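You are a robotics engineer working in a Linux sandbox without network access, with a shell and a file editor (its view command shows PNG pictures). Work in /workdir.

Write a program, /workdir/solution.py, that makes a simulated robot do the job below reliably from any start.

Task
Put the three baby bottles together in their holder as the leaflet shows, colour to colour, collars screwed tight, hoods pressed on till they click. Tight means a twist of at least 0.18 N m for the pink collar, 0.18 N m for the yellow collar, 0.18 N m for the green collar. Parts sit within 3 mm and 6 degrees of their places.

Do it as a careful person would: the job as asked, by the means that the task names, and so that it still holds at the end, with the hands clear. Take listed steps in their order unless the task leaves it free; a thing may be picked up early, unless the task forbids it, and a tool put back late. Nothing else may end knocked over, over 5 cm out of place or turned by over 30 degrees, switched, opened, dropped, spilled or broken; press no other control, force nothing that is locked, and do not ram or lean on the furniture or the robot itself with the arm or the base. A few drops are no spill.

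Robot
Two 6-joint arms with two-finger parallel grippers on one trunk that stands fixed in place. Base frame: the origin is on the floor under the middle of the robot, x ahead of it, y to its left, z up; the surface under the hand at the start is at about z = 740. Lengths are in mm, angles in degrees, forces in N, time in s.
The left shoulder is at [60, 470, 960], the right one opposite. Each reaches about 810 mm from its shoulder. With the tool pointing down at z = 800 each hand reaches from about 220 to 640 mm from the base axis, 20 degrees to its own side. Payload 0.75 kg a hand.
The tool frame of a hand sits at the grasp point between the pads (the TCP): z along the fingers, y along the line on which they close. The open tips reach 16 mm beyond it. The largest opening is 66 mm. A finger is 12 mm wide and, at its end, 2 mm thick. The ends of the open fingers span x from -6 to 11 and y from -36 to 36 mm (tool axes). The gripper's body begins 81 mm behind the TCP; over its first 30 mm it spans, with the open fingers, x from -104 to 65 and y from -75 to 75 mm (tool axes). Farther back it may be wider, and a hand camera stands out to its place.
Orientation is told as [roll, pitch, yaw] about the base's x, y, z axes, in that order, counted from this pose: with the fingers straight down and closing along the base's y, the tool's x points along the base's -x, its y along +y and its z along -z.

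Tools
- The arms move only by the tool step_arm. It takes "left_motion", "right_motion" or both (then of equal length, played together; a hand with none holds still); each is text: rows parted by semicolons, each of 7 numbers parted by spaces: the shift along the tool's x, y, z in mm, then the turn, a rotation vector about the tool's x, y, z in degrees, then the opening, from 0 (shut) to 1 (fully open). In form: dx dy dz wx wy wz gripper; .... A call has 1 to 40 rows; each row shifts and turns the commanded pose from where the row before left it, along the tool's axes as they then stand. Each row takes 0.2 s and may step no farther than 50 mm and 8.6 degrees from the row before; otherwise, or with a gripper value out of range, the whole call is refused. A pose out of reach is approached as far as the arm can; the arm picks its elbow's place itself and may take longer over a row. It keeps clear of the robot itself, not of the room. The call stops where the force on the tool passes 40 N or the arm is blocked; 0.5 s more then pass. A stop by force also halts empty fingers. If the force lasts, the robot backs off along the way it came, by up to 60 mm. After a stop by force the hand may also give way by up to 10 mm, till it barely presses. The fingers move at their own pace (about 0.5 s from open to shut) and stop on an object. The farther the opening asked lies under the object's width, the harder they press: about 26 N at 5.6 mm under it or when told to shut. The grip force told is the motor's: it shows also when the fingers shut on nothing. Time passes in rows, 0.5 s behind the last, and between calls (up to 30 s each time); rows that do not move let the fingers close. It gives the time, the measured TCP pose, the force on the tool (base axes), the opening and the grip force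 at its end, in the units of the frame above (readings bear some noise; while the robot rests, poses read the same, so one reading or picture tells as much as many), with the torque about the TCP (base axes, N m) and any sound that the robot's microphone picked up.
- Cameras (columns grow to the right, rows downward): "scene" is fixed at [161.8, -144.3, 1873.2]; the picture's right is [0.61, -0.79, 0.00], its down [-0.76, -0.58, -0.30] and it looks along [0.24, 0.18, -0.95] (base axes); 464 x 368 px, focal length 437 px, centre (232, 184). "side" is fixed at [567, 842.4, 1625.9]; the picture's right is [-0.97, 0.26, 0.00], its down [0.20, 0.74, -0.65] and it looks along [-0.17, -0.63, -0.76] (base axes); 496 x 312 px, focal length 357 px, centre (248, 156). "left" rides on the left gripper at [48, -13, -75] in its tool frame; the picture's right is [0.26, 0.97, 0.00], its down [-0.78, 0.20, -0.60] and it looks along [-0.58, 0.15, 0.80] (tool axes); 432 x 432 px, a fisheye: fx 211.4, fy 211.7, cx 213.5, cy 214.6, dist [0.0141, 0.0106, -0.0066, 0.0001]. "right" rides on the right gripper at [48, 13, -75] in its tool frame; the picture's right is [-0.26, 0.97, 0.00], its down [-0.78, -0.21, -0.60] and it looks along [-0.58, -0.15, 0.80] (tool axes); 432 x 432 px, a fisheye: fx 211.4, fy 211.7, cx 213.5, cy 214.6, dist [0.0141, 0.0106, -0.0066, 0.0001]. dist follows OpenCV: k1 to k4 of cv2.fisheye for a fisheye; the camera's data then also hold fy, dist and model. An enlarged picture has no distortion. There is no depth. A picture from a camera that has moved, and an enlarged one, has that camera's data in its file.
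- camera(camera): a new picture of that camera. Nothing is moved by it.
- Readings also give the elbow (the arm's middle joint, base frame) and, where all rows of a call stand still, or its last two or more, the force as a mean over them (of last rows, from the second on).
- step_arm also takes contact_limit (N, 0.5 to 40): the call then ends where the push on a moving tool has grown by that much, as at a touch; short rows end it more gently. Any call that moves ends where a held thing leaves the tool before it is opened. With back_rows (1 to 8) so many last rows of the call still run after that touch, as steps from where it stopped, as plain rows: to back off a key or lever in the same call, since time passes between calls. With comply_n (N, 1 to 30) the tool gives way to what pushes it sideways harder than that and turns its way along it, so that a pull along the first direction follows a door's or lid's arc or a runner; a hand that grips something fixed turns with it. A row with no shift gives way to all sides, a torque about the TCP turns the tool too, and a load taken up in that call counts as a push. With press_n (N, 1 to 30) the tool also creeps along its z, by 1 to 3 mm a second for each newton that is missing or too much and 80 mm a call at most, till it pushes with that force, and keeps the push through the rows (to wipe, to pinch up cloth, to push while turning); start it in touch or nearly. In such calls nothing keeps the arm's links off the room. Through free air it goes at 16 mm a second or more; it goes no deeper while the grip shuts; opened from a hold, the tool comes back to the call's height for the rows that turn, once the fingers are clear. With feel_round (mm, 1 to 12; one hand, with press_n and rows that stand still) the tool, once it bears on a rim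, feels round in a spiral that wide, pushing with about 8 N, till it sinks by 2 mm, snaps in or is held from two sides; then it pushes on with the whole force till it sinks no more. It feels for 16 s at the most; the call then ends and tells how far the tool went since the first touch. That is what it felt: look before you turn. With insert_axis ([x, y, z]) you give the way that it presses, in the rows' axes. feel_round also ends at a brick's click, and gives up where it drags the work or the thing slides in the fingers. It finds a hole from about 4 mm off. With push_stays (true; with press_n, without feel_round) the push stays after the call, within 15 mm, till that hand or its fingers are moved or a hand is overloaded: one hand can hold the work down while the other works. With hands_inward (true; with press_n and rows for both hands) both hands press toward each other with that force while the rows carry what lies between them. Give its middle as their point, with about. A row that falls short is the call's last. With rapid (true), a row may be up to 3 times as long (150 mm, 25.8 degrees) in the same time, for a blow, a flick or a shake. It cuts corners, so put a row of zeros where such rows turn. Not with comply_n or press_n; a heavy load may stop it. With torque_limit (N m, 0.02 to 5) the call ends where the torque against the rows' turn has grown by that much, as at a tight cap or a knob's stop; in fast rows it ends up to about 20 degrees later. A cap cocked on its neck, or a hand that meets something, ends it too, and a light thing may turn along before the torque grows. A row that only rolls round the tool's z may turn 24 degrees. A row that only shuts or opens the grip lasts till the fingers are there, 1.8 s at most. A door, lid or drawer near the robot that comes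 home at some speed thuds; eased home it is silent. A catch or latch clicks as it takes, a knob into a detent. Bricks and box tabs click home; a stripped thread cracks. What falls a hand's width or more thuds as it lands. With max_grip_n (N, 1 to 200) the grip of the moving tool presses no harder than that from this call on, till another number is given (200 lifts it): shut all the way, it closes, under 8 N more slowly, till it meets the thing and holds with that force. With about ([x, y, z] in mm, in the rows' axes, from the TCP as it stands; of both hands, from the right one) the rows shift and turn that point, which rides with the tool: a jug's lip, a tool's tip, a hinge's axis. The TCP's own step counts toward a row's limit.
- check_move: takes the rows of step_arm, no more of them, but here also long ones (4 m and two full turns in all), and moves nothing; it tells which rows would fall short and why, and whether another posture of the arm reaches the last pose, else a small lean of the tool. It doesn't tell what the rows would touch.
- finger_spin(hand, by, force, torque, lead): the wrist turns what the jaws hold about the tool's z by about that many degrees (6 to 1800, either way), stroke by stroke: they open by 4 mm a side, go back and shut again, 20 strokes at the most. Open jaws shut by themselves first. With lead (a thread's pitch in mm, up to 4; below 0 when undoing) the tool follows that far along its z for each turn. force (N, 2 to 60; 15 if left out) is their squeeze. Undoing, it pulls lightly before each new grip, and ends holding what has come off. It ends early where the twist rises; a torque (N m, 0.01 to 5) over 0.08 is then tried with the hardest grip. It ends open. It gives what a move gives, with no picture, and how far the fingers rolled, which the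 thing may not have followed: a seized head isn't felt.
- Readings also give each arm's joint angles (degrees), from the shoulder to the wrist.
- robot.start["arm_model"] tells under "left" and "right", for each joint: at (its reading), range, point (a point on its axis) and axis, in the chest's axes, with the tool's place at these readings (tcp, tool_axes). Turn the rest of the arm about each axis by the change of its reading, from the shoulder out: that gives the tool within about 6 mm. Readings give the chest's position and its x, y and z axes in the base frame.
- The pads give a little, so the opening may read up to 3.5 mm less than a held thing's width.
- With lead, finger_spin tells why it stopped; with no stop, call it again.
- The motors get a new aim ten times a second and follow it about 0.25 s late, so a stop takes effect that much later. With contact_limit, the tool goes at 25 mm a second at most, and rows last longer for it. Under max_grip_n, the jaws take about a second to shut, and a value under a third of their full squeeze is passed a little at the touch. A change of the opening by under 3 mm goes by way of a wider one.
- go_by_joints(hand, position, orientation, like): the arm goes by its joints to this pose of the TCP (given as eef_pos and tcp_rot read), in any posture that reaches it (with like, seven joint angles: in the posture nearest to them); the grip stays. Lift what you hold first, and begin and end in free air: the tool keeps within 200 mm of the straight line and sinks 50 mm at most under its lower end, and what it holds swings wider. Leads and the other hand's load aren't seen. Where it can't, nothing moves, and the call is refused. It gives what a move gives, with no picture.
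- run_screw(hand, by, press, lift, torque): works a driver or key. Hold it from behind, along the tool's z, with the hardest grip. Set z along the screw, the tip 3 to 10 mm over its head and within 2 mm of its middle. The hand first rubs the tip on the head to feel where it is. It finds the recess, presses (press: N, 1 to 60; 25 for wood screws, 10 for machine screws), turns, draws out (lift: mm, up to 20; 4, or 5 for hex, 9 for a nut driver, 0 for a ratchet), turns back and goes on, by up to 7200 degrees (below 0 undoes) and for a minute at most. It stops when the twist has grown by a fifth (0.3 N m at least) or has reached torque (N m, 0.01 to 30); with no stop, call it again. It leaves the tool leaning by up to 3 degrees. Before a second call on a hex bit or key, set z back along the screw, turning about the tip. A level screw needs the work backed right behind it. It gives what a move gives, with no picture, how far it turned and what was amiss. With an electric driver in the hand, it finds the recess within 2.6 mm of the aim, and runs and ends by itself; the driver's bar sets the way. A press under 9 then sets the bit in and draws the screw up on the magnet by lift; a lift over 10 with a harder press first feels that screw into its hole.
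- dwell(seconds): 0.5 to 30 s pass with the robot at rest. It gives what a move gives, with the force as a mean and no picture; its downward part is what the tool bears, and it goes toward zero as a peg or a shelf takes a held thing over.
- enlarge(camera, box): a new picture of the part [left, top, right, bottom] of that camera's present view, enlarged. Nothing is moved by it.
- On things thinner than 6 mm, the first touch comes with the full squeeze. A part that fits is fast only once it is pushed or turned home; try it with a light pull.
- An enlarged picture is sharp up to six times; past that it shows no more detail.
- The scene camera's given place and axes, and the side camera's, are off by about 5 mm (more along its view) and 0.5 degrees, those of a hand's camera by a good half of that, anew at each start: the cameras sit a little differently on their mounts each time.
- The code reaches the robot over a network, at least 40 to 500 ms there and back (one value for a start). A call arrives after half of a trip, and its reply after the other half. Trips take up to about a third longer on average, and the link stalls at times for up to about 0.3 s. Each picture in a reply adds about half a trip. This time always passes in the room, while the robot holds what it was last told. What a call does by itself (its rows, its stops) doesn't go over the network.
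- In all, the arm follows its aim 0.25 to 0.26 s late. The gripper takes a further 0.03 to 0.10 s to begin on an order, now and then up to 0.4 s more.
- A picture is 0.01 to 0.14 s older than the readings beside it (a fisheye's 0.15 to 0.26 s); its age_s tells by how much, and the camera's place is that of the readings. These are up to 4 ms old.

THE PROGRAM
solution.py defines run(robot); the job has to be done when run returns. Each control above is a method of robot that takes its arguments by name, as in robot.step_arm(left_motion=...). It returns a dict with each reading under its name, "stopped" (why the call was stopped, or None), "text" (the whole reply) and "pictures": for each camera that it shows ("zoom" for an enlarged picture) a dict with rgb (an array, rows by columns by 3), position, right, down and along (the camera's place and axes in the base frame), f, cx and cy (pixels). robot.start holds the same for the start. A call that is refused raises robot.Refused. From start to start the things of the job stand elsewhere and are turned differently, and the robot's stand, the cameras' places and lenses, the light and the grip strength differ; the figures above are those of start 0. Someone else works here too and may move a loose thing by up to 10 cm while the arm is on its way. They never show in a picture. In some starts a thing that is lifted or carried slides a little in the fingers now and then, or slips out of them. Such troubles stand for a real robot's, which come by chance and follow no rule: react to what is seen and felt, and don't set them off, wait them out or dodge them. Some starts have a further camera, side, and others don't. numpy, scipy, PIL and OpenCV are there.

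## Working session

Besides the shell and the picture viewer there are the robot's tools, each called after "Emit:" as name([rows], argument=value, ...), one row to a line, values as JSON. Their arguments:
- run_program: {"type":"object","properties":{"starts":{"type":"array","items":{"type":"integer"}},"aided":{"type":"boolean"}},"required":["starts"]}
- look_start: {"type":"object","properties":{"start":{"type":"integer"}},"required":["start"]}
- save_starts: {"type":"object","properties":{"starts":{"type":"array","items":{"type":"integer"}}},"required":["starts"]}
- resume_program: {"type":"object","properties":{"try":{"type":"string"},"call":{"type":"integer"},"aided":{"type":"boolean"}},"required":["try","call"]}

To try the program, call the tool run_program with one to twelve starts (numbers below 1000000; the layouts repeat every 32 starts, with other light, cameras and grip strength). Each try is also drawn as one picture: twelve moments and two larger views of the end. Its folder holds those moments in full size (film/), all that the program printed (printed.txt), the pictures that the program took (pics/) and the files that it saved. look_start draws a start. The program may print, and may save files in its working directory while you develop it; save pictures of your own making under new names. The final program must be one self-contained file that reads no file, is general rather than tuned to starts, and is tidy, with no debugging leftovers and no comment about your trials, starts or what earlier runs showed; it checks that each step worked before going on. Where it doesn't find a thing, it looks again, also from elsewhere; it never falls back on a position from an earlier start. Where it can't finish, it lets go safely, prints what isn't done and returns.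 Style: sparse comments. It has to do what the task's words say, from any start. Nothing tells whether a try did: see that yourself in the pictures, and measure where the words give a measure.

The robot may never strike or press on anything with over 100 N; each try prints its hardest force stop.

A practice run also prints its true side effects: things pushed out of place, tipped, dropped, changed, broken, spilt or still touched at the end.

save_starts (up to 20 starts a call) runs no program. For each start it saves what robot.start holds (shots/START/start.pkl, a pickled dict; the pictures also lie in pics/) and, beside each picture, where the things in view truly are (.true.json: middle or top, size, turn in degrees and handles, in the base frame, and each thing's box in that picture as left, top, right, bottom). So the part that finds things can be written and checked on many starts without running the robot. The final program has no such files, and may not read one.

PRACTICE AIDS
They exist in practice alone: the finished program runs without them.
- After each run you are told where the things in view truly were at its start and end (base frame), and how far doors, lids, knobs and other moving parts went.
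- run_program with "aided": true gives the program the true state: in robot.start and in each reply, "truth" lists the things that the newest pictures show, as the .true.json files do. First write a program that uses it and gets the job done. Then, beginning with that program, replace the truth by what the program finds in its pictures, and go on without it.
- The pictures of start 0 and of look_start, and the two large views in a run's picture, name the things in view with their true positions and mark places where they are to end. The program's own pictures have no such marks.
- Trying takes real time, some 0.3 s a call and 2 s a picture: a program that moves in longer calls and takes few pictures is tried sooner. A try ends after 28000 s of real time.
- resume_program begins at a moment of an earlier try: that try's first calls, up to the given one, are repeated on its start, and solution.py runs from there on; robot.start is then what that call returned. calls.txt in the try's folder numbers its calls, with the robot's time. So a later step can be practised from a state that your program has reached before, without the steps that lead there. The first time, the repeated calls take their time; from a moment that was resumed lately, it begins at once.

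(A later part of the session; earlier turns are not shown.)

```bash
cd /workdir && cat src/c_arm.py src/e_plan.py
```

```text
# ---------------------------------------------------------------- arms

UPPER_ARM, FOREARM, HAND, CRANK = 305.9, 300.0, 200.0, 11.31
JOINT_LO = np.array([-150, -95, 24, -100, 10, -168])
JOINT_HI = np.array([150, 70.5, 168, 100, 120, 168])
STIFFNESS = np.array([0.75, 4.63, 3.96, 1.36, 0.65, 0.18])  # N m per degree
ROW_STEP = np.array([4.5, 4.5, 5, 8, 7, 8])
OPEN = 66.0
TIP_X, TIP_Z = 3.2, 15.3
CAMERA_PLAY = np.array([0.35, 0.35, 0.35, 0.08, 0.08, 0.08])


class Trouble(Exception):
    """A step did not work."""


class Dropped(Trouble):
    """A part has left the fingers."""


class Changed(Exception):
    """Things aren't as a step was planned for."""


def finger_edges(width):
    """Outline rows of both fingertips in the tool frame."""
    rows = []
    for a, b, normal, count in (((7, 0, 15), (-0.7, 0, 15), (0, -1, 1), 6),
                                ((-2.3, 0, 12), (-10.1, 0, -25), (-1, -1, 0), 12),
                                ((8.6, 2.7, 12), (13.4, 12.8, -12), (1, 0, 1), 12)):
        points = np.linspace(a, b, count) + [0, width / 2, 0]
        rows.append(np.c_[points, np.tile(np.r_[np.subtract(b, a), normal], (count, 1))])
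    rows = np.vstack(rows)
    return np.vstack([rows, rows * np.tile([1, -1, 1], 3)])


# z, least x, greatest x and thickness along a finger
FINGER = np.array([(15.3, -1.7, 8, 1.5), (5, -3.8, 10, 6), (-8, -6.5, 12.7, 11.5), (-22, -9.5, 15.5, 17),
                   (-40, -13, 21, 25), (-55, -16, 32, 36), (-78, -16, 32, 36)])


def hand_points(width):
    """Points on the fingers, the gripper's body, its camera, its motor and the wrist, in the tool frame."""
    slices = np.vstack([FINGER, (FINGER[1:] + FINGER[:-1]) / 2])
    points = [(x, side * (width / 2 + t), z) for z, lo, hi, thick in slices
              for x in (lo, (lo + hi) / 2, hi) for t in (0, thick) for side in (1, -1)]
    points += itertools.product(range(-30, 31, 15), range(-75, 76, 15), (-81,))
    points += itertools.product((45, 55, 65), range(-30, 31, 12), (-70,))
    points += itertools.product(range(-104, -40, 15), range(-26, 27, 13), (-93,))
    points += itertools.product((-104, -35, 35, 65), (-30, 0, 30), (-112, -130))
    points += itertools.product((-40, 0, 40), (-40, 0, 40), (-160, -200))
    return np.array(points, float)


class Arm:
    """One arm: its kinematics, its calibration against the cameras, and motion that allows for joint friction."""

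    def __init__(self, robot, side, estimate):
        self.robot, self.side, self.estimate = robot, side, estimate
        self.sign = 1 if side == 'left' else -1
        self.shoulder = np.round(np.add(robot.start['arm_model'][side]['point'][1], robot.start['chest position']), -1)
        # joint offsets, sag, base shift and lean, camera shift and turn
        sigma = [1.2, 0.8, 0.8, 3, 2, 3.5] + [0.3, 0.3, 0.2] + [5, 5, 3, 0.3, 0.3] + [3, 3, 3, 0.25, 0.25, 0.25]
        self.index = estimate.add(0, sigma)
        self.grip, self.held, self.heard, self.knows_fingers = 1.0, None, '', False
        self.read(robot.start)
        self.planned = self.centre = self.command = self.q
        self.slack, self.push = np.zeros(6), None
        picture = View(robot.start['pictures'][side])
        self.mount = np.array([48, -12.5 * self.sign, -75]), self.forward(self.q)[1].T @ picture.R

    # kinematics as the motors read them

    def chain(self, q):
        """Joint axes, points on them, and the tool's pose."""
        base = rot_z(q[0])
        fore = base @ rot_y(q[1] + q[2])
        wrist = fore @ rot_z(q[3]) @ rot_y(q[4])
        elbow = self.shoulder + UPPER_ARM * (base @ rot_y(q[1] + CRANK))[:, 2]
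        centre = elbow + FOREARM * fore[:, 2]
        axes = np.array([UP, base[:, 1], base[:, 1], fore[:, 2], wrist[:, 1], wrist[:, 2]])
        points = np.array([self.shoulder, self.shoulder, elbow, centre, centre, centre])
        return axes, points, centre + HAND * wrist[:, 2], wrist @ rot_z(q[5])

    def forward(self, q):
        return self.chain(q)[2:]

    def inverse(self, p, R):
        w = p - HAND * R[..., 2] - self.shoulder
        reach, lean = norm(w), angle(unit(w), UP)
        bend = np.arccos(np.clip((reach ** 2 - UPPER_ARM ** 2 - FOREARM ** 2) / (2 * UPPER_ARM * FOREARM), -1, 1))
        upper = lean - np.degrees(np.arctan2(FOREARM * np.sin(bend), UPPER_ARM + FOREARM * np.cos(bend)))
        fore = upper + np.degrees(bend)
        M = np.swapaxes(rot_z(bearing(w)) @ rot_y(fore), -1, -2) @ R
        wrist = np.arctan2(M[..., 1, 2], M[..., 0, 2]), np.arccos(M[..., 2, 2]), np.arctan2(M[..., 2, 1], -M[..., 2, 0])
        return np.stack([bearing(w), upper - CRANK, fore - upper + CRANK, *np.degrees(wrist)], -1)

    # kinematics as they truly are

    @staticmethod
    def loads(q):
        upper, fore, hand = np.sin(np.radians([q[..., 1] + CRANK, q[..., 1] + q[..., 2], q[..., 1] + q[..., 2] + q[..., 4]]))
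        return np.stack([upper + 0.6 * fore + 0.2 * hand, fore + 0.3 * hand, hand], -1)

    def joint_error(self, q, k):
        error = np.zeros_like(q) + k[:6]
        error[..., [1, 2, 4]] += k[6:9] * self.loads(q)
        return error

    def pose_at(self, q, k=None):
        k = self.estimate.x[self.index] if k is None else k
        p, R = self.forward(q + self.joint_error(q, k))
        lean = turn([k[12], k[13], 0])
        return self.shoulder + k[9:12] + lean @ (p - self.shoulder), lean @ R

    def pose(self):
        return self.pose_at(self.q)

    def joints_for(self, p, R):
        k = self.estimate.x[self.index]
        lean = turn([k[12], k[13], 0])
        q = self.inverse(self.shoulder + (p - self.shoulder - k[9:12]) @ lean, lean.T @ R)
        return q - self.joint_error(q, k)

    def margin(self, p, R):
        """Degrees left to the nearest joint limit; below zero where the pose is out of reach."""
        q = self.joints_for(p, R)
        return np.minimum(q - JOINT_LO, JOINT_HI - q).min(-1)

    def camera(self, k):
        """The camera's pose, and how it shifts and turns with each calibration entry."""
        p, R = self.pose_at(self.q, k)
        eye = p + R @ (self.mount[0] + k[14:17])
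        axes, points, _, _ = self.chain(self.q + self.joint_error(self.q, k))
        joints = np.c_[np.radians(np.cross(axes, eye - points)), axes]
        level, none = np.eye(3)[:2], np.zeros((3, 3))
        ways = np.vstack([joints, joints[[1, 2, 4]] * self.loads(self.q)[:, None], np.c_[np.eye(3), none],
                          np.c_[np.radians(np.cross(level, eye - self.shoulder)), level], np.c_[R.T, none], np.c_[none, R.T]])
        return eye, R @ turn(k[17:20]) @ self.mount[1], ways.T

    def doubt(self):
        """Degrees by which the camera's direction is uncertain."""
        ways = self.camera(self.estimate.x[self.index])[2][3:]
        return np.sqrt(np.trace(ways @ self.estimate.P[np.ix_(self.index, self.index)] @ ways.T))

    def levers(self, q, point):
        """Millimetres that a point of the tool moves per radian of each joint."""
        axes, points, p, R = self.chain(q + self.joint_error(q, self.estimate.x[self.index]))
        return np.cross(axes, p + R @ point - points)

    def cover(self, view):
        """Mark the pixels that this hand's own fingers hide."""
        p, R = self.pose()
        for side, pair in itertools.product((1, -1), zip(FINGER, FINGER[1:])):
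            corners = [(x, side * (self.width / 2 + t), z) for z, lo, hi, thick in pair for x in (lo, hi) for t in (0, thick)]
            hull = cv2.convexHull(np.round(view.project(p + np.array(corners) @ R.T)).astype(np.int32))
            cv2.fillConvexPoly(view.blind, hull, 1)
        view.blind[int(view.c[1] + 0.8 * view.f[1]):] = 1
        view.blind = cv2.dilate(view.blind, np.ones((5, 5), np.uint8))

    def load(self):
        """The held part where it is now."""
        p, R = self.pose()
        return self.held.at(p + R @ self.hold[0], R @ self.hold[1])

    def set_hold(self, solid):
        p, R = self.pose()
        self.hold = R.T @ (solid.p - p), R.T @ solid.R

    # motion

    def read(self, reply):
        R = Rotation.from_euler('xyz', reply[self.side + '_tcp_rot'], degrees=True).as_matrix() @ DOWN
        self.q = self.inverse(np.array(reply[self.side + '_eef_pos']), R)
        self.width = reply[self.side + '_width']
        self.force = np.array(reply.get(self.side + '_mean force', reply[self.side + '_contact_force']))
        self.torque = np.array(reply[self.side + '_torque'])
        self.heard += str(reply.get('heard', ''))
        return reply

    def aim(self, q, slack, push=0.0):
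        """The command under which the joints rest at q and push down; slack is the way each last moved."""
        reach = UPPER_ARM * np.sin(np.radians(q[1] + CRANK)) + FOREARM * np.sin(np.radians(q[1] + q[2]))
        sag = np.array([0, 0.21 - 0.00275 * reach, -0.47, 0, 0, 0])
        friction = np.array([0.08, 0.05 + 0.0017 * reach, 0.35, 0.1, 0.19, 0.1])
        bend = -self.levers(q, UP * 12)[:, 2] * push / 1000 / STIFFNESS if push else 0
        return q + sag + slack * friction + bend

    def send(self, rows, **options):
        text = ';'.join(' '.join('%.3f' % v for v in row) for row in rows)
        stopped = self.read(self.robot.step_arm(**{self.side + '_motion': text}, **options))['stopped']
        if stopped:
            self.planned, self.push = self.q, None
        # the joints wander round a centre, so after a short move only part of a miss is lasting
        lasting = 0.55 + 0.4 * ramp(np.abs(self.planned - self.centre), 0.5, 6) if self.push is None else 1.0
        self.centre = self.planned + lasting * (self.q - self.planned)
        if self.held and self.grip == 0 and self.width < 0.6 * 2 * GRIPS[self.held.kind].radius:
            part, self.held = self.held, None
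            part.state = 'lost'
            raise Dropped('the %s slipped out of the fingers' % part)
        return stopped

    def follow(self, path, push=None, rest=0, **options):
        """Run along joint positions, one a row, in free air or pushing down (N); gives the reason of a stop."""
        if self.push is None:
            self.planned, self.command = self.centre, self.aim(self.centre, self.slack)
        rows, pushes = [], np.zeros(len(path)) + (0 if push is None else push)
        self.push = None if push is None else pushes[-1]
        for q, force in zip(path, pushes):
            self.slack = np.where(np.abs(q - self.planned) > 0.02, np.sign(q - self.planned), self.slack)
            self.slack[1:3] = 1 if force else self.slack[1:3]
            p, R = self.forward(self.command)
            self.planned, self.command = q, self.aim(q, self.slack, force)
            p1, R1 = self.forward(self.command)
            parts = int(max(norm(p1 - p) / 49, norm(turn_of(R.T @ R1)) / 8.5)) + 1
            part = turn_of(R.T @ R1) / parts
            rows += [[*((R @ turn(part * i)).T @ (p1 - p) / parts), *part, self.grip] for i in range(parts)]
        rows += [[0, 0, 0, 0, 0, 0, self.grip]] * rest
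        for i in range(0, len(rows), 40):
            stopped = self.send(rows[i:i + 40], **options)
            if stopped:
                return stopped
        return None

    def move(self, path, **options):
        stopped = self.follow(path, **options)
        if stopped:
            raise Trouble('the %s arm was stopped: %s' % (self.side, stopped))

    def press(self, force, rows=4):
        """Push straight down from where the tool is."""
        self.planned = self.q
        if self.push is not None:
            self.slack[1:3] = 0
        return self.follow([self.q] * rows, np.linspace(self.push or 0, force, rows + 1)[1:], rest=3 * (force > 0))

    def ease_off(self):
        if self.push is not None:
            self.press(0)

    def line(self, p, R, pace=25.0, start=None):
        """Joint positions along a straight line of the true tool."""
        p0, R0 = start or self.pose()
        swing = turn_of(R @ R0.T)
        s = eased(int(1.4 * max(norm(p - p0) / pace, norm(swing) / 7)) + 1)
        return list(self.joints_for(p0 + s * (p - p0), turn(s * swing) @ R0))

    def shifted(self, offset, pace=25.0):
        p, R = self.pose()
        return self.line(p + offset, R, pace)

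    @staticmethod
    def swing(q0, q1):
        return list(q0 + eased(int(1.4 * np.max(np.abs(q1 - q0) / ROW_STEP)) + 1) * (q1 - q0))

    def settle(self, p, R, point, within):
        """Creep until a point of the tool is where the pose puts it; small steps are left to the freer joints."""
        for attempt in range(5):
            p1, R1 = self.pose_at(self.centre)
            off, askew = p + R @ point - p1 - R1 @ point, norm(turn_of(R @ R1.T))
            if attempt == 4 or (norm(off * [1, 1, 0.6]) < within and askew < 1.5):
                note('settled', attempt, off, round(askew, 1))  #DBG
                return
            if attempt and norm(off) > 6:
                raise Trouble('the %s hand is blocked' % self.side)
            if norm(off) > 3 or askew >= 1.5:
                self.move(self.line(p, R, 6))
                continue
            J = np.radians(self.levers(self.q, point))
            spread = J * np.array([1, 1, 0, 2, 4, 0])[:, None]
            step = spread @ np.linalg.solve(J.T @ spread + np.eye(3), off)
            self.move([self.centre + step * (np.abs(step) * norm(J) > 0.25)])

    def clicked(self):
        return 'snap' in self.heard or 'click' in self.heard

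        self.grip = float(np.clip(opening / OPEN, 0, 1))
        self.planned = self.centre if self.push is None else self.planned
        self.send([[0, 0, 0, 0, 0, 0, self.grip]])


# ---------------------------------------------------------------- planning

TILTS = np.array([0, 6, 12, 18, 24, 30, 36, 41, 46, 51, 56, 62, 75, 90, 105, 120, 135, 150, 180,
                  -25, -37, -45, -53, -62, -75, -90, -105, -120, -135, -150])
HEADINGS = np.arange(0, 360, 12)
IMPOSSIBLE = 60.0
Move = namedtuple('Move', 'cost arm tilt spot')


def tool(tilt, way):
    """The tool's turn with the fingers leaning by tilt toward the heading way, the camera behind them."""
    return rot_z(way) @ rot_y(-np.asarray(tilt, float)) @ DOWN


def pad(kind):
    """The point of the tool that goes to a part's grip."""
    return np.array([TIP_X, 0, TIP_Z - GRIPS[kind].depth])


def tilt_in_hand(arm):
    """Which of the tilts brings the held part nearest to upright."""
    return np.argmax(tool(TILTS, 0)[:, 2] @ arm.hold[1][:, 2])


def toe(kind, tilt):
    """How much higher a leaning hand grips, so that its fingertips' corners stay off a teat's flange."""
    return 4 * abs(np.sin(np.radians(tilt))) * (kind == 'teat')


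def opening(kind):
    return min(OPEN, 2 * GRIPS[kind].radius + 18)


def grip_point(solid):
    return solid.p + solid.axis * GRIPS[solid.kind].height


def strain(arm, p, R):
    """How awkward poses are for the arm."""
    q = arm.joints_for(p, R)
    margin = np.minimum(q - JOINT_LO, JOINT_HI - q).min(-1)
    return (100 * (margin < 1) + 3 * ramp(margin, 14, 1) ** 2 + (q[..., 3] / 50) ** 2 + 0.6 * (q[..., 5] / 120) ** 2
            + 1.5 * ramp(q[..., 2], 65, 30) + (angle(R[..., 2], -UP) / 24) ** 2)


def grasps(arm, solid, ground, lift):
    """Tool turns for holding solid, by tilt and heading, and their costs; the hand must be free to rise by lift."""
    frame = solid.R
    if solid.lean > 20:
        frame = rot_z(bearing(solid.axis)) @ rot_y(solid.lean)
    R = frame @ tool(TILTS[:, None], HEADINGS)
    p = grip_point(solid) - R @ pad(solid.kind)
    cost = np.maximum(strain(arm, p, R), strain(arm, p + UP * lift, R)) + 1.5 * (TILTS[:, None] < 0)
    cost += 100 * ((np.abs(R[..., 2, 1]) > 0.45) | (angle(R[..., 2], -UP) > 65)) + 30 * R[..., 2, 1] ** 2
    for failed in solid.shunned:
        cost += 15 * ramp(np.sum(R * failed, (-1, -2)), 2.8, 3)
    fit_for = cost < IMPOSSIBLE
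    cost[fit_for] += ground.cost(p[fit_for, None] + hand_points(opening(solid.kind)) @ np.swapaxes(R[fit_for], -1, -2))
    return R, cost


def approach_height(solid):
    """How far over its grasp the hand stands clear of a part."""
    return max(solid.skin(3)[:, 2].max() + 18, TABLE + 60) - grip_point(solid)[2] + GRIPS[solid.kind].depth


def seated(part, stack):
    """The part as it is to sit on the stack."""
    return Solid(part.kind, part.colour, np.r_[centre_of(stack), TABLE + SEATS[part.kind].height])


def centre_of(stack):
    return np.mean([part.p[:2] for part in stack[{1: 0, 2: 1, 3: 1, 4: 1, 5: 4}[len(stack)]:]], 0)


def column(world, part):
    """The part and all that is under it."""
    return [other for other in world.standing() if norm(other.p[:2] - part.p[:2]) < 15]


class Planner:
    """Chooses arms and tilts; a part keeps its tilt in the hand, so taking and putting it share one."""

    def __init__(self, world):
        self.world, self.known = world, {}

    def by_tilt(self, solid, lift, ground):
        return np.array([grasps(arm, solid, ground, lift)[1].min(1) for arm in self.world.arms])

    def taking(self, part):
        if part not in self.known:
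            self.known[part] = self.by_tilt(part, 15, self.world.ground(column(self.world, part)))
        return self.known[part]

    def putting(self, part, stack):
        key = part.kind, stack[0]
            cost = self.by_tilt(seated(part, stack), SEATS[part.kind].clear + 6, self.world.ground(stack))
            self.known[key] = cost + 100 * (TILTS < 0)

    def best(self, cost, spot=None):
        side, tilt = np.unravel_index(cost.argmin(), cost.shape)
        return Move(cost[side, tilt], self.world.arms[side], tilt, spot)

    def direct(self, part, stack):
        return self.best(self.taking(part) + self.putting(part, stack))

    def spots(self, part):
        """Poses at free places on the table, with the costs of holding the part there; a fallen part may lie again."""
        ground, fallen = self.world.ground([part], self.world.finished()), part.lean > 20
        room = (part.shape.span if fallen else part.shape.radius) + 22
        free = widened(np.maximum(ground.tight, ground.clutter), room) < TABLE + 1
        places = AREA[::10, ::10][free[::10, ::10] & (AREA[::10, ::10, 0] > 270)]
        far = np.max([norm(places - arm.shoulder) for arm in self.world.arms], 0)
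        poses = resting_poses(part.kind, False) + resting_poses(part.kind, True)[:18 * fallen:2]
        for place, (R, z) in itertools.product(places[np.argsort(far)[:20]], poses):
            solid = resting(part, place + UP * (TABLE + z), R)
            yield solid, self.by_tilt(solid, 15, ground) + 8 * (part.kind == 'vent' and solid.lean < 20)

    def aside(self, part):
        """The move that brings a part to a free place."""
        moves = [self.best(self.taking(part) + cost, solid) for solid, cost in self.spots(part)]
        return min(moves, key=lambda move: move.cost, default=Move(np.inf, None, None, None))

    def shut_in_later(self):
        """The loose parts that will be hard to get at once the bottles stand in the holder, and those in their way."""
        loose = self.world.having('loose')
        for part in loose:
            earlier = [other for other in loose if ORDER.index(other.kind) < ORDER.index(part.kind)]
            if part.kind != 'bottle' and min(norm(part.p - stack[0].p) for stack in self.world.stacks) < 260:
                later = self.by_tilt(part, 15, self.world.ground(earlier + [part], self.world.finished())).min()
                if later > 20:
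                    yield from self.in_the_way(part)
                if later > self.taking(part).min() + 10:
                    yield part

    def in_the_way(self, part):
        """The loose parts without which this one would be much easier to get at."""
        for other in self.world.having('loose'):
            if self.taking(part).min() > 20 and other is not part and norm(other.p - part.p) < 200:
                if self.by_tilt(part, 15, self.world.ground([part, other])).min() < self.taking(part).min() - 15:
                    yield other

    def next_move(self, part, stack):
        """The move onto the stack, or first to a place on the table from where that goes better in one or two more."""
        move, putting = self.direct(part, stack), self.putting(part, stack)
        detour = 6 if part.lean > 20 else 2.5
        least = min(move.cost, 100)
        spots = list(self.spots(part)) if least > self.taking(part).min() + putting.min() + detour else []
        if spots:
            costs = np.array([cost for _, cost in spots])
            onward = (costs + putting).min((1, 2)) + detour
            onward = np.minimum(onward, ((costs[:, None] + costs).min((2, 3)) + onward).min(1) + detour)
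            for (solid, cost), rest in zip(spots, onward):
                first = self.best(self.taking(part) + cost, solid)
                if first.cost + rest < least:
                    move, least = first, first.cost + rest
        return move


def raised(arm, p, R, z):
    """The pose lifted to the height z, and leaning outward as far as the arm's reach then needs."""
    p = np.r_[p[:2], max(z, p[2])]
    across = heading(bearing(p - arm.shoulder) - 90)
    leans = turn(across * np.array([0, 4, 8, 12, 17, 22, 28, 35, 45, -10, -20])[:, None]) @ R
    margins = arm.margin(p, leans)
    return p, leans[np.argmax(np.minimum(margins, 4))]


def route(arm, p, R, ground):
    """Joint positions that lead up, over all that stands in between, and down to a pose."""
    start = arm.pose()
    points = hand_points(arm.width)
    if arm.held:
        points = np.vstack([points, (arm.load().skin(25) - start[0]) @ start[1]])
    for z in np.arange(min(start[0][2], p[2]), 1100, 15):
        first, last = raised(arm, *start, z), raised(arm, p, R, z)
        across = arm.swing(arm.joints_for(*first), arm.joints_for(*last))
        X = np.array([at + points @ turned.T for at, turned in map(arm.pose_at, across)])
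        if ground.depth(ground.wide, X).max() < -12 and X[..., 2].min() > TABLE + 75:
            break
    up = arm.line(*first) if norm(first[0] - start[0]) > 1 else []
    down = arm.line(p, R, start=last) if norm(last[0] - p) > 1 else []
    return up + across + down
```

```bash
cd /workdir && cat src/d_world.py src/b_w_find.py
```

```text
# ---------------------------------------------------------------- what stands where

# Ways in which a part may have moved between the pads: along the tool's x and z, and round its y.
SLIDES = ((0, 0, 0), (4, 0, 0), (-4, 0, 0), (0, 6, 0), (0, -6, 0), (0, 0, 10), (0, 0, -10), (0, 0, 20), (0, 0, -20))


class Part(Solid):
    """A solid whose place is part of the estimate; it is lost, loose, held or fitted."""

    def __init__(self, estimate, kind, colour=None):
        self.estimate, self.index = estimate, estimate.add(0, [1, 1, 1])
        super().__init__(kind, colour, np.zeros(3))
        self.state, self.votes, self.missed, self.examined, self.to_turn = 'lost', np.zeros(3), 0, False, 0.0

    @property
    def p(self):
        return self.estimate.x[self.index]

    @p.setter
    def p(self, value):
        self.estimate.x[self.index] = value

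    def put(self, solid, sigma, state='loose'):
        self.R, self.state = solid.R, state
        self.estimate.reset(self.index, solid.p, sigma)

    def __str__(self):
        return ' '.join(filter(None, (self.colour, self.kind)))


class FixedCamera:
    def __init__(self, picture, estimate):
        view = View(picture)
        self.p, self.R = view.p, view.R
        self.index = estimate.add(0, [6, 6, 9, 0.5, 0.5, 0.5])

    def camera(self, k):
        return self.p + k[:3], turn(k[3:]) @ self.R, np.eye(6)

    def doubt(self):
        return 0.5


def cell_of(X):
    return tuple(np.clip((X[..., k] - AREA[0, 0, k]) / CELL + 0.5, 0, AREA.shape[k] - 1).astype(int) for k in (0, 1))


def widened(height, radius):
    return cv2.dilate(height, (disc(radius) > 0).astype(np.uint8))


def bare_table(view):
    """1 where the picture shows wood, and a little for the sheen that merges into it without an edge."""
    rgb = cv2.blur(view.rgb, (3, 3))
    wood, grey = likeness(rgb, 'wood'), rgb.mean(2)
    regions, count = ndimage.label(cv2.morphologyEx(grey, cv2.MORPH_GRADIENT, np.ones((3, 3))) < 0.1 * (grey + 0.1))
    share = np.r_[0, ndimage.mean(wood, regions, np.arange(1, count + 1))]
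    return np.maximum(wood, 0.45 * (share > 0.2)[regions]).astype(np.float32)


class Clutter:
    """Unknown things on the table: the columns in front of which most pictures show no bare wood."""
    LEVELS = np.array([5, 16, 35, 55, 70, 100, 150, 220, 330])

    def __init__(self):
        self.points = AREA[::2, ::2] + UP * (TABLE + self.LEVELS[:-1, None, None, None])
        self.covered, self.seen = np.zeros((2, *self.points.shape[:3]), np.float32)

    def add(self, view, known, plate):
        bare = bare_table(view)
        free = ((view.blind == 0) & ~silhouette(view, known + plate, 2)).astype(np.float32)
        for k, points in enumerate(self.points):
            uv = view.project(points)
            weight = sample(free, uv) * view.sees(uv) * ramp(view.pixel_size(points), 3.5, 1.5)
            self.covered[k] += weight * (1 - sample(bare, uv))
            self.seen[k] += weight
        for solid in known + plate:
            if solid.p[2] < TABLE + 5:
                self.covered[:, norm((self.points[0] - solid.middle)[..., :2]) < solid.shape.radius + 8] = 0

    def height(self):
        filled = [cv2.morphologyEx(cv2.medianBlur(level.astype(np.uint8), 3), cv2.MORPH_CLOSE, np.ones((7, 7), np.uint8))
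                  for level in self.covered > 0.75 * self.seen + 0.05]
        count = np.cumprod(filled, 0).sum(0)
        height = (TABLE + self.LEVELS[count] * (count > 0)).astype(np.float32)
        return cv2.resize(height, AREA.shape[1::-1], interpolation=cv2.INTER_NEAREST)


class Ground:
    """Heights of all that stands on the table, for a hand that comes from above."""

    def __init__(self, solids, clutter):
        height = np.full(AREA.shape[:2], TABLE, np.float32)
        for solid in solids:
            X = solid.skin()
            np.maximum.at(height, cell_of(X), X[:, 2])
        self.tight, self.near, self.wide = (widened(height, radius) for radius in (2.5, 8, 22))
        self.clutter, self.near_clutter = clutter, widened(clutter, 12)

    @staticmethod
    def depth(height, X):
        """How far the lowest of each set of points lies under the heights."""
        return (height[cell_of(X)] - X[..., 2]).max(-1)

    def cost(self, X):
        tight, near, wide, clutter, near_clutter = (
            self.depth(height, X) for height in (self.tight, self.near, self.wide, self.clutter, self.near_clutter))
        buried = np.maximum(self.clutter[cell_of(X)] - X[..., 2], 0).mean(-1)
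        return (100 * ramp(tight, -1.5, 2) + 4 * ramp(near, -2, 6) + ramp(wide, -2, 15)
                + 24 * ramp(clutter, 0, 70) + 22 * ramp(buried, 0, 10) + 6 * ramp(near_clutter, 0, 60))


class World:
    def __init__(self, robot):
        self.robot, self.estimate, self.clutter, self.refuted = robot, Filter(), Clutter(), []
        self.arms = [Arm(robot, side, self.estimate) for side in ('left', 'right')]
        self.scene = FixedCamera(robot.start['pictures']['scene'], self.estimate)
        self.stacks = [[Part(self.estimate, 'ring', colour)] for colour in COLOURS]
        self.parts = [stack[0] for stack in self.stacks]
        self.parts += [Part(self.estimate, kind, colour if kind in ('collar', 'hood') else None)
                       for kind in ORDER for colour in COLOURS]

    def having(self, *states):
        return [part for part in self.parts if part.state in states]

    def standing(self):
        return self.having('loose', 'fitted')

    def lose(self, part):
        part.state = 'lost'
        self.refuted.append(part.at(part.p))

    def plate(self):
        """The holder's base, as discs along its length and at its corners."""
        rings = [stack[0].p * [1, 1, 0] + UP * TABLE for stack in self.stacks if stack[0].state == 'fitted']
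        if not rings:
            return []
        centre, along = np.mean(rings, 0), unit(max((a - b for a in rings for b in rings), key=norm))
        return [Solid('plate', None, centre + along * a + np.cross(UP, along) * b) for a in np.linspace(-115, 115, 9) for b in (-28, 28)]

    def ground(self, without=(), added=()):
        solids = [part for part in self.standing() if part not in without]
        return Ground(solids + self.plate() + list(added), self.clutter.height())

    def finished(self):
        """The bottles as they will stand in the end."""
        return [Solid(kind, None, stack[0].p + UP * SEATS[kind].height) for stack in self.stacks for kind in ('bottle', 'hood')]

    def loosen(self, parts, together, each=0.0):
        """Admit that these parts may have been pushed sideways."""
        if parts:
            level = np.eye(3)[:2]
            ways = np.vstack([np.tile(level * together, len(parts)), block_diag(*[level * each] * len(parts))])
            self.estimate.loosen(np.concatenate([part.index for part in parts]), ways)

    def place_view(self, view, source):
        view.p, view.R, _ = source.camera(self.estimate.x[source.index])

    def find_fingers(self, arm, view):
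        """Calibrate the camera's place on the gripper by the fingertips in its picture."""
        estimate, index = self.estimate, arm.index[14:20]
        before, information = estimate.x.copy(), np.linalg.inv(estimate.P)
        for reach in (14, 10, 7, 5, 3, 2, 2):
            self.place_view(view, arm)
            p, R = arm.pose()
            rows = (finger_edges(arm.width).reshape(-1, 3) @ R.T).reshape(-1, 9) + np.r_[p, np.zeros(6)]
            X, uv, n = view.contour(rows)
            offset, strength, slope = view.edges(X, uv, n, 'black', reach)
            J = np.zeros((len(X), len(before)))
            J[:, index] = -np.c_[slope @ R, np.radians(np.cross(X - view.p, slope)) @ R]
            x, H, misfit = robust_step(J, offset, strength * 0.5, information, information @ (before - estimate.x), reach)
            estimate.x += x
        support = np.mean(strength * (np.abs(misfit) < 1.2))
        note('fingers', arm.side, round(support, 2), np.round(estimate.x[index], 2))  #DBG
        if support > 0.55:
            estimate.P = np.linalg.inv(H)
        else:
            estimate.x[:] = before
        return support > 0.55

    def rough_turn(self, view, parts):
        """The turn of the camera that best lays the coloured parts over their colours."""
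        spots = {'ring': (31, 37), 'collar': (19, 24), 'hood': (15, 35), 'vent': (13, 62)}
        best = np.zeros(3)
        around = heading(np.arange(0, 360, 45))
        marks = [(part.tint, part.p + (around * spots[part.kind][0] + UP * spots[part.kind][1]) @ part.R.T)
                 for part in parts if part.kind in spots]
        maps = {tint: cv2.GaussianBlur(likeness(view.rgb, tint), (0, 0), 2) for tint, _ in marks}
        for step, count in ((1.5, 6), (0.5, 3)):
            turns = best + step * np.array(list(itertools.product(range(-count, count + 1), repeat=3)))
            back, score = turn(-turns), -0.01 * norm(turns) ** 2
            for tint, X in marks:
                uv = view.project(np.einsum('kij,nj->kni', back, X - view.p) + view.p).astype(np.float32)
                score = score + cv2.remap(maps[tint], uv[..., 0].copy(), uv[..., 1].copy(), cv2.INTER_LINEAR).sum(1)
            best = turns[np.argmax(score)]
        return best

    def adjust(self, view, source, parts, others, reaches, first_turn):
        """Fit the estimate to the parts' edges in one picture; gives the information and each part's support."""
        estimate, size = self.estimate, len(self.estimate.x)
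        before = estimate.x.copy()
        information = np.zeros((size + 6 + len(parts),) * 2)
        information[:size, :size] = np.linalg.inv(estimate.P)
        extra = np.arange(size, len(information))
        play = CAMERA_PLAY if isinstance(source, Arm) else CAMERA_PLAY / 4
        information[extra, extra] = 1 / np.r_[play, np.full(len(parts), 0.3)] ** 2
        wobble = np.r_[np.zeros(3), first_turn]
        for reach in reaches:
            eye, R, ways = source.camera(estimate.x[source.index])
            view.p, view.R = eye + wobble[:3], turn(wobble[3:]) @ R
            blocks, owners = [], []
            for i, part in enumerate(parts):
                X, uv, n = view.outline(part, others)
                if len(X) >= 12:
                    offset, strength, slope = view.edges(X, uv, n, part.tint, reach, view.is_smooth(part))
                    J = np.zeros((len(X), len(information)))
                    J[:, size:size + 6] = -np.c_[slope, np.radians(np.cross(X - view.p, slope))]
                    J[:, source.index] = J[:, size:size + 6] @ ways
                    J[:, part.index], J[:, size + 6 + i] = slope, 1
                    blocks.append(np.c_[J, offset, strength, strength * point_weight(len(X))])
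                    owners += [i] * len(X)
            if not blocks:
                return None, {}
            rows, owners = np.vstack(blocks), np.array(owners)
            pull = information @ np.r_[before - estimate.x, -wobble, np.zeros(len(parts))]
            x, H, misfit = robust_step(rows[:, :-3], rows[:, -3], rows[:, -1], information, pull, reach)
            estimate.x += x[:size]
            wobble += x[size:size + 6]
        eye, R, _ = source.camera(estimate.x[source.index])
        view.p, view.R = eye + wobble[:3], turn(wobble[3:]) @ R
        on_edge = rows[:, -2] * (np.abs(misfit) < 1.2)
        return H, {parts[i]: on_edge[owners == i].mean() for i in set(owners)}

    def observe(self, view, source, hiding=()):
        """Update the estimate from one picture, and note in it how well it bears out each part."""
        estimate, doubt = self.estimate, source.doubt()
        self.place_view(view, source)
        others = self.standing() + list(hiding)
        parts = [part for part in self.standing() if view.pixel_size(part.middle) < 3.6]
        first_turn = self.rough_turn(view, parts) if doubt > 1.2 else np.zeros(3)
        reaches = (9, 7, 5, 3, 2, 2) if doubt > 0.4 else (6, 4, 2, 2)
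        before, view.placed, view.support = estimate.x.copy(), doubt < 0.6, {}
        for _ in range(3):
            H, support = self.adjust(view, source, parts, others, reaches, first_turn)
            view.support.update(support)
            parts = [part for part in support if support[part] > 0.4]
            if len(parts) == len(support) and len(parts) >= (4 if doubt > 1.2 else 1):
                estimate.P, view.placed = np.linalg.inv(H)[:len(before), :len(before)], True
                break
            estimate.x[:] = before
        else:
            self.place_view(view, source)
        note('seen', round(doubt, 2), view.placed, ' '.join('%s%s:%d' % ((k.colour or ' ')[0], k.kind[0], v * 100) for k, v in view.support.items()))  #DBG

    def in_plain_view(self, view, part, hiding):
        if view.pixel_size(part.middle) > 1.5:
            return False
        whole = part.shape.outline((view.p - part.p) @ part.R, max(1.2, 2.5 * view.pixel_size(part.middle)))
        return len(view.outline(part, self.standing() + hiding)[0]) > 0.6 * len(whole)

    def search(self, view, source, hiding=(), fallen=False, least=0.42):
        """Look for the lost parts in a picture."""
        lost = [part for part in self.having('lost') if part.kind != 'ring']
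        wanted = [(part.kind, part.colour) for part in lost]
        found = find_parts(view, wanted, self.standing() + list(hiding), self.refuted, fallen, least)
        for solid in found:
            part = min((part for part in self.having('lost') if (part.kind, part.colour) == (solid.kind, solid.colour)),
                       key=lambda part: norm(part.p - solid.p))
            part.put(solid, [12, 12, 3 if solid.lean > 20 else 0.8])
            part.votes, part.examined, part.shunned = np.zeros(3), solid.lean < 20, ()
            note('found', part, part.p, round(part.lean))  #DBG
        if found:
            self.observe(view, source, hiding)

    def digest(self, view, source, hiding):
        self.observe(view, source, hiding)
        if not view.placed:
            return
        missed = [part for part in self.having('loose') if view.support.get(part, 1) < 0.25 and self.in_plain_view(view, part, hiding)]
        for part in missed:
            note('missed', part, part.p, part.missed)  #DBG
            part.state, part.missed = 'lost', part.missed + 1
        self.search(view, source, hiding)
        for part in self.parts:
            if part in missed and part.missed < 2:
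                part.state = 'loose'
            elif part in missed and part.state == 'lost':
                self.lose(part)
            if view.support.get(part, 0) > 0.4:
                part.missed = 0
        self.clutter.add(view, self.standing() + hiding, self.plate())
        for part in self.having('loose'):
            if part.kind == 'bottle' and view.support.get(part, 0) > 0.4:
                part.votes += band_votes(view, part, self.standing() + hiding)

    def find_held(self, arm, view):
        """See how the held part lies in the fingers; it may have slid or swung between the pads."""
        last, R, others = arm.load(), arm.pose()[1], self.standing()
        options = dict(pivot=GRIPS[last.kind].height, frame=R)
        pivot = last.p + last.axis * options['pivot']
        best, support = fit([view], last, others, [1.5, 0.5, 1], [0.7, 1, 0.7], (6, 4, 2, 2), **options)
        needed, firm = support + 0.04, (best, support)
        for x, z, swing in SLIDES:
            T = turn(R[:, 1] * swing)
            guess = last.at(pivot + T @ (last.p - pivot) + R @ [x, 0, z], T @ last.R)
            slid, better = fit([view], guess, others, [4, 0.7, 4], [1.5, 6, 1.5], (10, 7, 5, 3, 2, 2), **options)
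            worth = better - 0.004 * norm(slid.p - last.p) - 0.002 * angle(slid.axis, last.axis)
            if worth > needed:
                best, support, needed = slid, better, worth
        note('held %.2f %.2f' % (firm[1], support), firm[0].p - last.p, turn_of(align(last.axis, firm[0].axis)), best.p - firm[0].p, turn_of(align(firm[0].axis, best.axis)))  #DBG
        if support > 0.3:
            arm.set_hold(best)
        return arm.load()

    def look(self, arm):
        view = View(self.robot.camera(camera=arm.side)['pictures'][arm.side])
        arm.knows_fingers = arm.knows_fingers or (not arm.held and self.find_fingers(arm, view))
        self.place_view(view, arm)
        arm.cover(view)
        self.digest(view, arm, [self.find_held(arm, view)] if arm.held else [])
        sketch(view, self.standing() + ([arm.load()] if arm.held else []), arm.side)  #DBG
        return view

    def look_from_above(self):
        """Take in the whole table with the scene camera."""
        whole = self.robot.camera(camera='scene')['pictures']['scene']
        rows, columns = (np.linspace(0, size, TILES + 1).astype(int).tolist() for size in whole['rgb'].shape[:2])
        boxes = [[columns[j], rows[i], columns[j + 1], rows[i + 1]] for i in range(TILES) for j in range(TILES)]
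        view = View(stitch(whole, [self.robot.enlarge(camera='scene', box=box)['pictures']['zoom'] for box in boxes]))
        hiding = [arm.load() for arm in self.arms if arm.held]
        self.observe(view, self.scene, hiding)
        self.follow_holder(view, self.scene)
        for part in self.having('loose'):
            if view.support.get(part, 1) < 0.3:
                part.state = 'lost'
        self.search(view, self.scene, hiding, fallen=True, least=0.3)
        sketch(view, self.standing(), 'scene', 1)  #DBG
        return view

    def follow_holder(self, view, source):
        """Find the holder if it isn't where it was thought to be, and take its bottles along."""
        if all(stack[0].state == 'fitted' and view.support.get(stack[0], 1) > 0.3 for stack in self.stacks):
            return
        for stack, ring in zip(self.stacks, find_holder(view, self.having('loose'))):
            shift = (ring.p - stack[0].p) * [1, 1, 0]
            for part in stack:
                part.put(ring if part is stack[0] else part.at(part.p + shift), [1, 1, 0.4], 'fitted')
            self.loosen(stack, 12)
        self.observe(view, source)


# ---------------------------------------------------------------- finding things

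CELL, TILES = 2.5, 3
AREA = np.stack(np.meshgrid(np.arange(190, 800, CELL), np.arange(-520, 880, CELL), [0.0], indexing='ij'), -1)[:, :, 0]
BAND_HUES = unit(np.array([[0.27, -0.22, -0.05], [0.18, 0.08, -0.26], [-0.15, 0.25, -0.10]]))


def sample(image, uv):
    uv = uv.astype(np.float32)
    return cv2.remap(image, uv[..., 0].copy(), uv[..., 1].copy(), cv2.INTER_LINEAR)


def stitch(whole, tiles):
    """One large picture from enlarged tiles, each brought to the exposure of the whole."""
    rgb = cv2.resize(whole['rgb'], None, fx=TILES, fy=TILES)
    for tile in tiles:
        s = TILES * whole['f'] / tile['f']
        place = np.array([[s, 0, TILES * whole['cx'] - 0.5 - s * (tile['cx'] - 0.5)],
                          [0, s, TILES * whole['cy'] - 0.5 - s * (tile['cy'] - 0.5)]])
        coarse = cv2.warpAffine(rgb, place, tile['rgb'].shape[1::-1], flags=cv2.WARP_INVERSE_MAP)
        shares = np.linspace(2, 98, 25)
        curve = np.interp(np.arange(256), *(np.r_[0, np.percentile(image, shares), 255] for image in (tile['rgb'], coarse)))
        cv2.warpAffine(curve.astype(np.uint8)[tile['rgb']], place, rgb.shape[1::-1], rgb, borderMode=cv2.BORDER_TRANSPARENT)
    return dict(whole, rgb=rgb, f=TILES * whole['f'], cx=TILES * whole['cx'], cy=TILES * whole['cy'])


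def from_above(view, image, z):
    uv = view.project(AREA + UP * z)
    return sample(image, uv) * view.sees(uv)


def disc(radius):
    size = 2 * int(radius / CELL) + 1
    kernel = cv2.getStructuringElement(cv2.MORPH_ELLIPSE, (size, size)).astype(np.float32)
    return kernel / kernel.sum()


def silhouette(view, solids, rim=0):
    mask, around = np.zeros_like(view.blind), heading(np.arange(0, 360, 20))
    for solid in solids:
        circles = [view.project(solid.p + (around * r + UP * z) @ solid.R.T) for r, z in solid.shape.profile]
        for pair in zip(circles, circles[1:]):
            if view.sees(np.vstack(pair)).any():
                cv2.fillConvexPoly(mask, cv2.convexHull(np.round(np.vstack(pair).clip(-999, 9999)).astype(np.int32)), 1)
    return cv2.dilate(mask, np.ones((2 * rim + 1,) * 2, np.uint8)) > 0


def resting_poses(kind, fallen):
    """The turn of a part, and the height of its middle, in each way it can rest on the table."""
    shape = SHAPES[kind]
    if not fallen:
        return [(np.eye(3), shape.height / 2)]
    poses = []
    for lean in {'vent': (75, 162), 'teat': (111,), 'hood': (90, 180), 'collar': (90, 180), 'bottle': (90,)}[kind]:
        r, z = shape.profile.T
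        height = np.max(r * np.sin(np.radians(lean)) + (shape.height / 2 - z) * np.cos(np.radians(lean)))
        poses += [(rot_z(a) @ rot_y(lean), height) for a in (range(0, 360, 20) if lean % 180 else (0,))]
    return poses


def resting(model, middle, R):
    return model.at(middle - R[:, 2] * model.shape.height / 2, R)


def slide(view, tinted, solid, reach=20.0):
    """Shift solid on the table to where its outline best parts the tint from the rest; gives that contrast."""
    X, uv, n = view.outline(solid, [])
    if len(X) < 12:
        return 0.0
    steps = np.arange(-reach, reach + 1, 2.5)
    shifts = np.array(list(itertools.product(steps, steps, [0.0])))
    moved = view.project(solid.middle + shifts)[:, None] - view.project(solid.middle) + uv
    depth = max(1.2, 2.5 / view.pixel_size(solid.middle))
    inner, outer = sample(tinted, moved - depth * n), sample(tinted, moved + depth * n)
    contrast = ((inner - outer) / (inner + outer + 0.15)).mean(1)
    solid.p = solid.p + shifts[contrast.argmax()]
    return contrast.max()


def fullness(view, solid):
    """Near 1 where the solid's top is as open or as closed as its kind should be."""
    if solid.kind not in ('hood', 'collar') or solid.axis[2] < 0.8:
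        return 1.0
    around, top = heading(np.arange(0, 360, 30)), solid.p + solid.axis * (solid.shape.height - 1)
    middle, rim = (np.percentile(sample(view.rgb, view.project(top + r * around)[None])[0].max(1), share)
                   for r, share in ((8, 25), (18.5, 60)))
    closed = ramp(middle / (rim + 0.01), 0.4, 0.7)
    return 0.3 + 0.7 * (closed if solid.kind == 'hood' else 1 - closed)


def candidates(view, kind, colour, known, fallen=False):
    """Solids of this kind that the picture may show apart from the known ones, with their scores, best first."""
    shape = SHAPES[kind]
    model = Solid(kind, colour, np.zeros(3))
    light = view.rgb.max(2) ** (2 if kind == 'bottle' else 1)
    tinted = likeness(view.rgb, model.tint) * light * ~silhouette(view, known, 1) * (view.blind == 0)
    poses = resting_poses(kind, fallen)
    plan = from_above(view, tinted, TABLE + (poses[0][1] if fallen else 0.7 * shape.height))
    blobs = cv2.filter2D(plan, -1, disc(shape.radius)) - cv2.filter2D(plan, -1, disc(2 * shape.radius))
    peaks = np.argwhere((blobs > 0.02) & (blobs == ndimage.maximum_filter(blobs, int(2 * shape.radius / CELL))))
    found = []
    for i, j in sorted(peaks, key=lambda k: -blobs[tuple(k)])[:6 if fallen else 24]:
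        guesses = [resting(model, AREA[i, j] + UP * (TABLE + z), R) for R, z in poses]
        contrasts = [slide(view, tinted, guess, 30 if fallen else 20) for guess in guesses]
        for k in np.argsort(contrasts)[::-1][:3]:
            if contrasts[k] > 0.12:
                solid, support = fit([view], guesses[k], known, [4, 4, 0.5], [1, 1, 10] if fallen else 0, (4, 3, 2, 2))
                shown = ramp(view.sees(view.project(solid.skin(10))).mean(), 0.4, 0.8)
                found.append((shown * support * np.sqrt(max(slide(view, tinted, solid, 0), 0)) * fullness(view, solid), solid))
    return sorted(found, key=lambda item: -item[0])


def apart(a, b):
    return norm(a.middle - b.middle) > 0.85 * (a.shape.radius + b.shape.radius)


def find_holder(view, known):
    """The three rings, as a row."""
    rings = [candidates(view, 'ring', colour, known)[:3] for colour in COLOURS]
    best = 0.0, []
    for row in itertools.product(*rings):
        a, b, c = sorted((ring.p for _, ring in row), key=lambda p: norm(p - sum(ring.p for _, ring in row) / 3))
        if abs(norm(b - c) - 2 * RING_PITCH) < 12 and norm((b + c) / 2 - a) < 8:
            best = max(best, (sum(score for score, _ in row), [ring for _, ring in row]), key=lambda item: item[0])
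    return best[1]


def alike(a, b):
    return a.kind == b.kind and norm(a.middle - b.middle) < 15 and angle(a.axis, b.axis) < 25


def find_parts(view, wanted, known, refuted, fallen, least):
    """Solids for as many of the wanted (kind, colour) pairs as the picture shows; refuted finds count for less."""
    wanted, found = list(wanted), []
    offers = [(score * (0.8 if lying else 1) * 0.6 ** sum(alike(solid, ghost) for ghost in refuted), solid)
              for key in sorted(set(wanted), key=str) for lying in {False, fallen}
              for score, solid in candidates(view, *key, known, lying)]
    for score, solid in sorted(offers, key=lambda item: -item[0]):
        if score > least and (solid.kind, solid.colour) in wanted and all(apart(solid, other) for other in found + known):
            wanted.remove((solid.kind, solid.colour))
            found.append(solid)
    return found


def band_votes(view, bottle, others):
    """How much the bottle's band looks like each colour, set against the white wall below it."""
    eye = (view.p - bottle.p) @ bottle.R
    around = heading(bearing(eye) + np.arange(-45, 46, 5)) * bottle.shape.radius
    band, wall = (bottle.p + (around + UP * z) @ bottle.R.T for z in (68.5, 52))
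    clear = view.sees(view.project(band)) & view.sees(view.project(wall))
    for other in others:
        if other is not bottle:
            clear &= ~other.hides(band, view.p) & ~other.hides(wall, view.p)
    band, wall = (sample(view.rgb, view.project(X)[None])[0] for X in (band, wall))
    hue = band / (band.sum(1, keepdims=True) + 0.05) - wall / (wall.sum(1, keepdims=True) + 0.05)
    hue = (hue - hue.mean(1, keepdims=True))[clear & (wall.sum(1) > 0.5)]
    return (ramp(norm(hue), 0.02, 0.15)[:, None] * ramp(unit(hue) @ BAND_HUES.T, 0.6, 0.95)).sum(0) / len(around)
```

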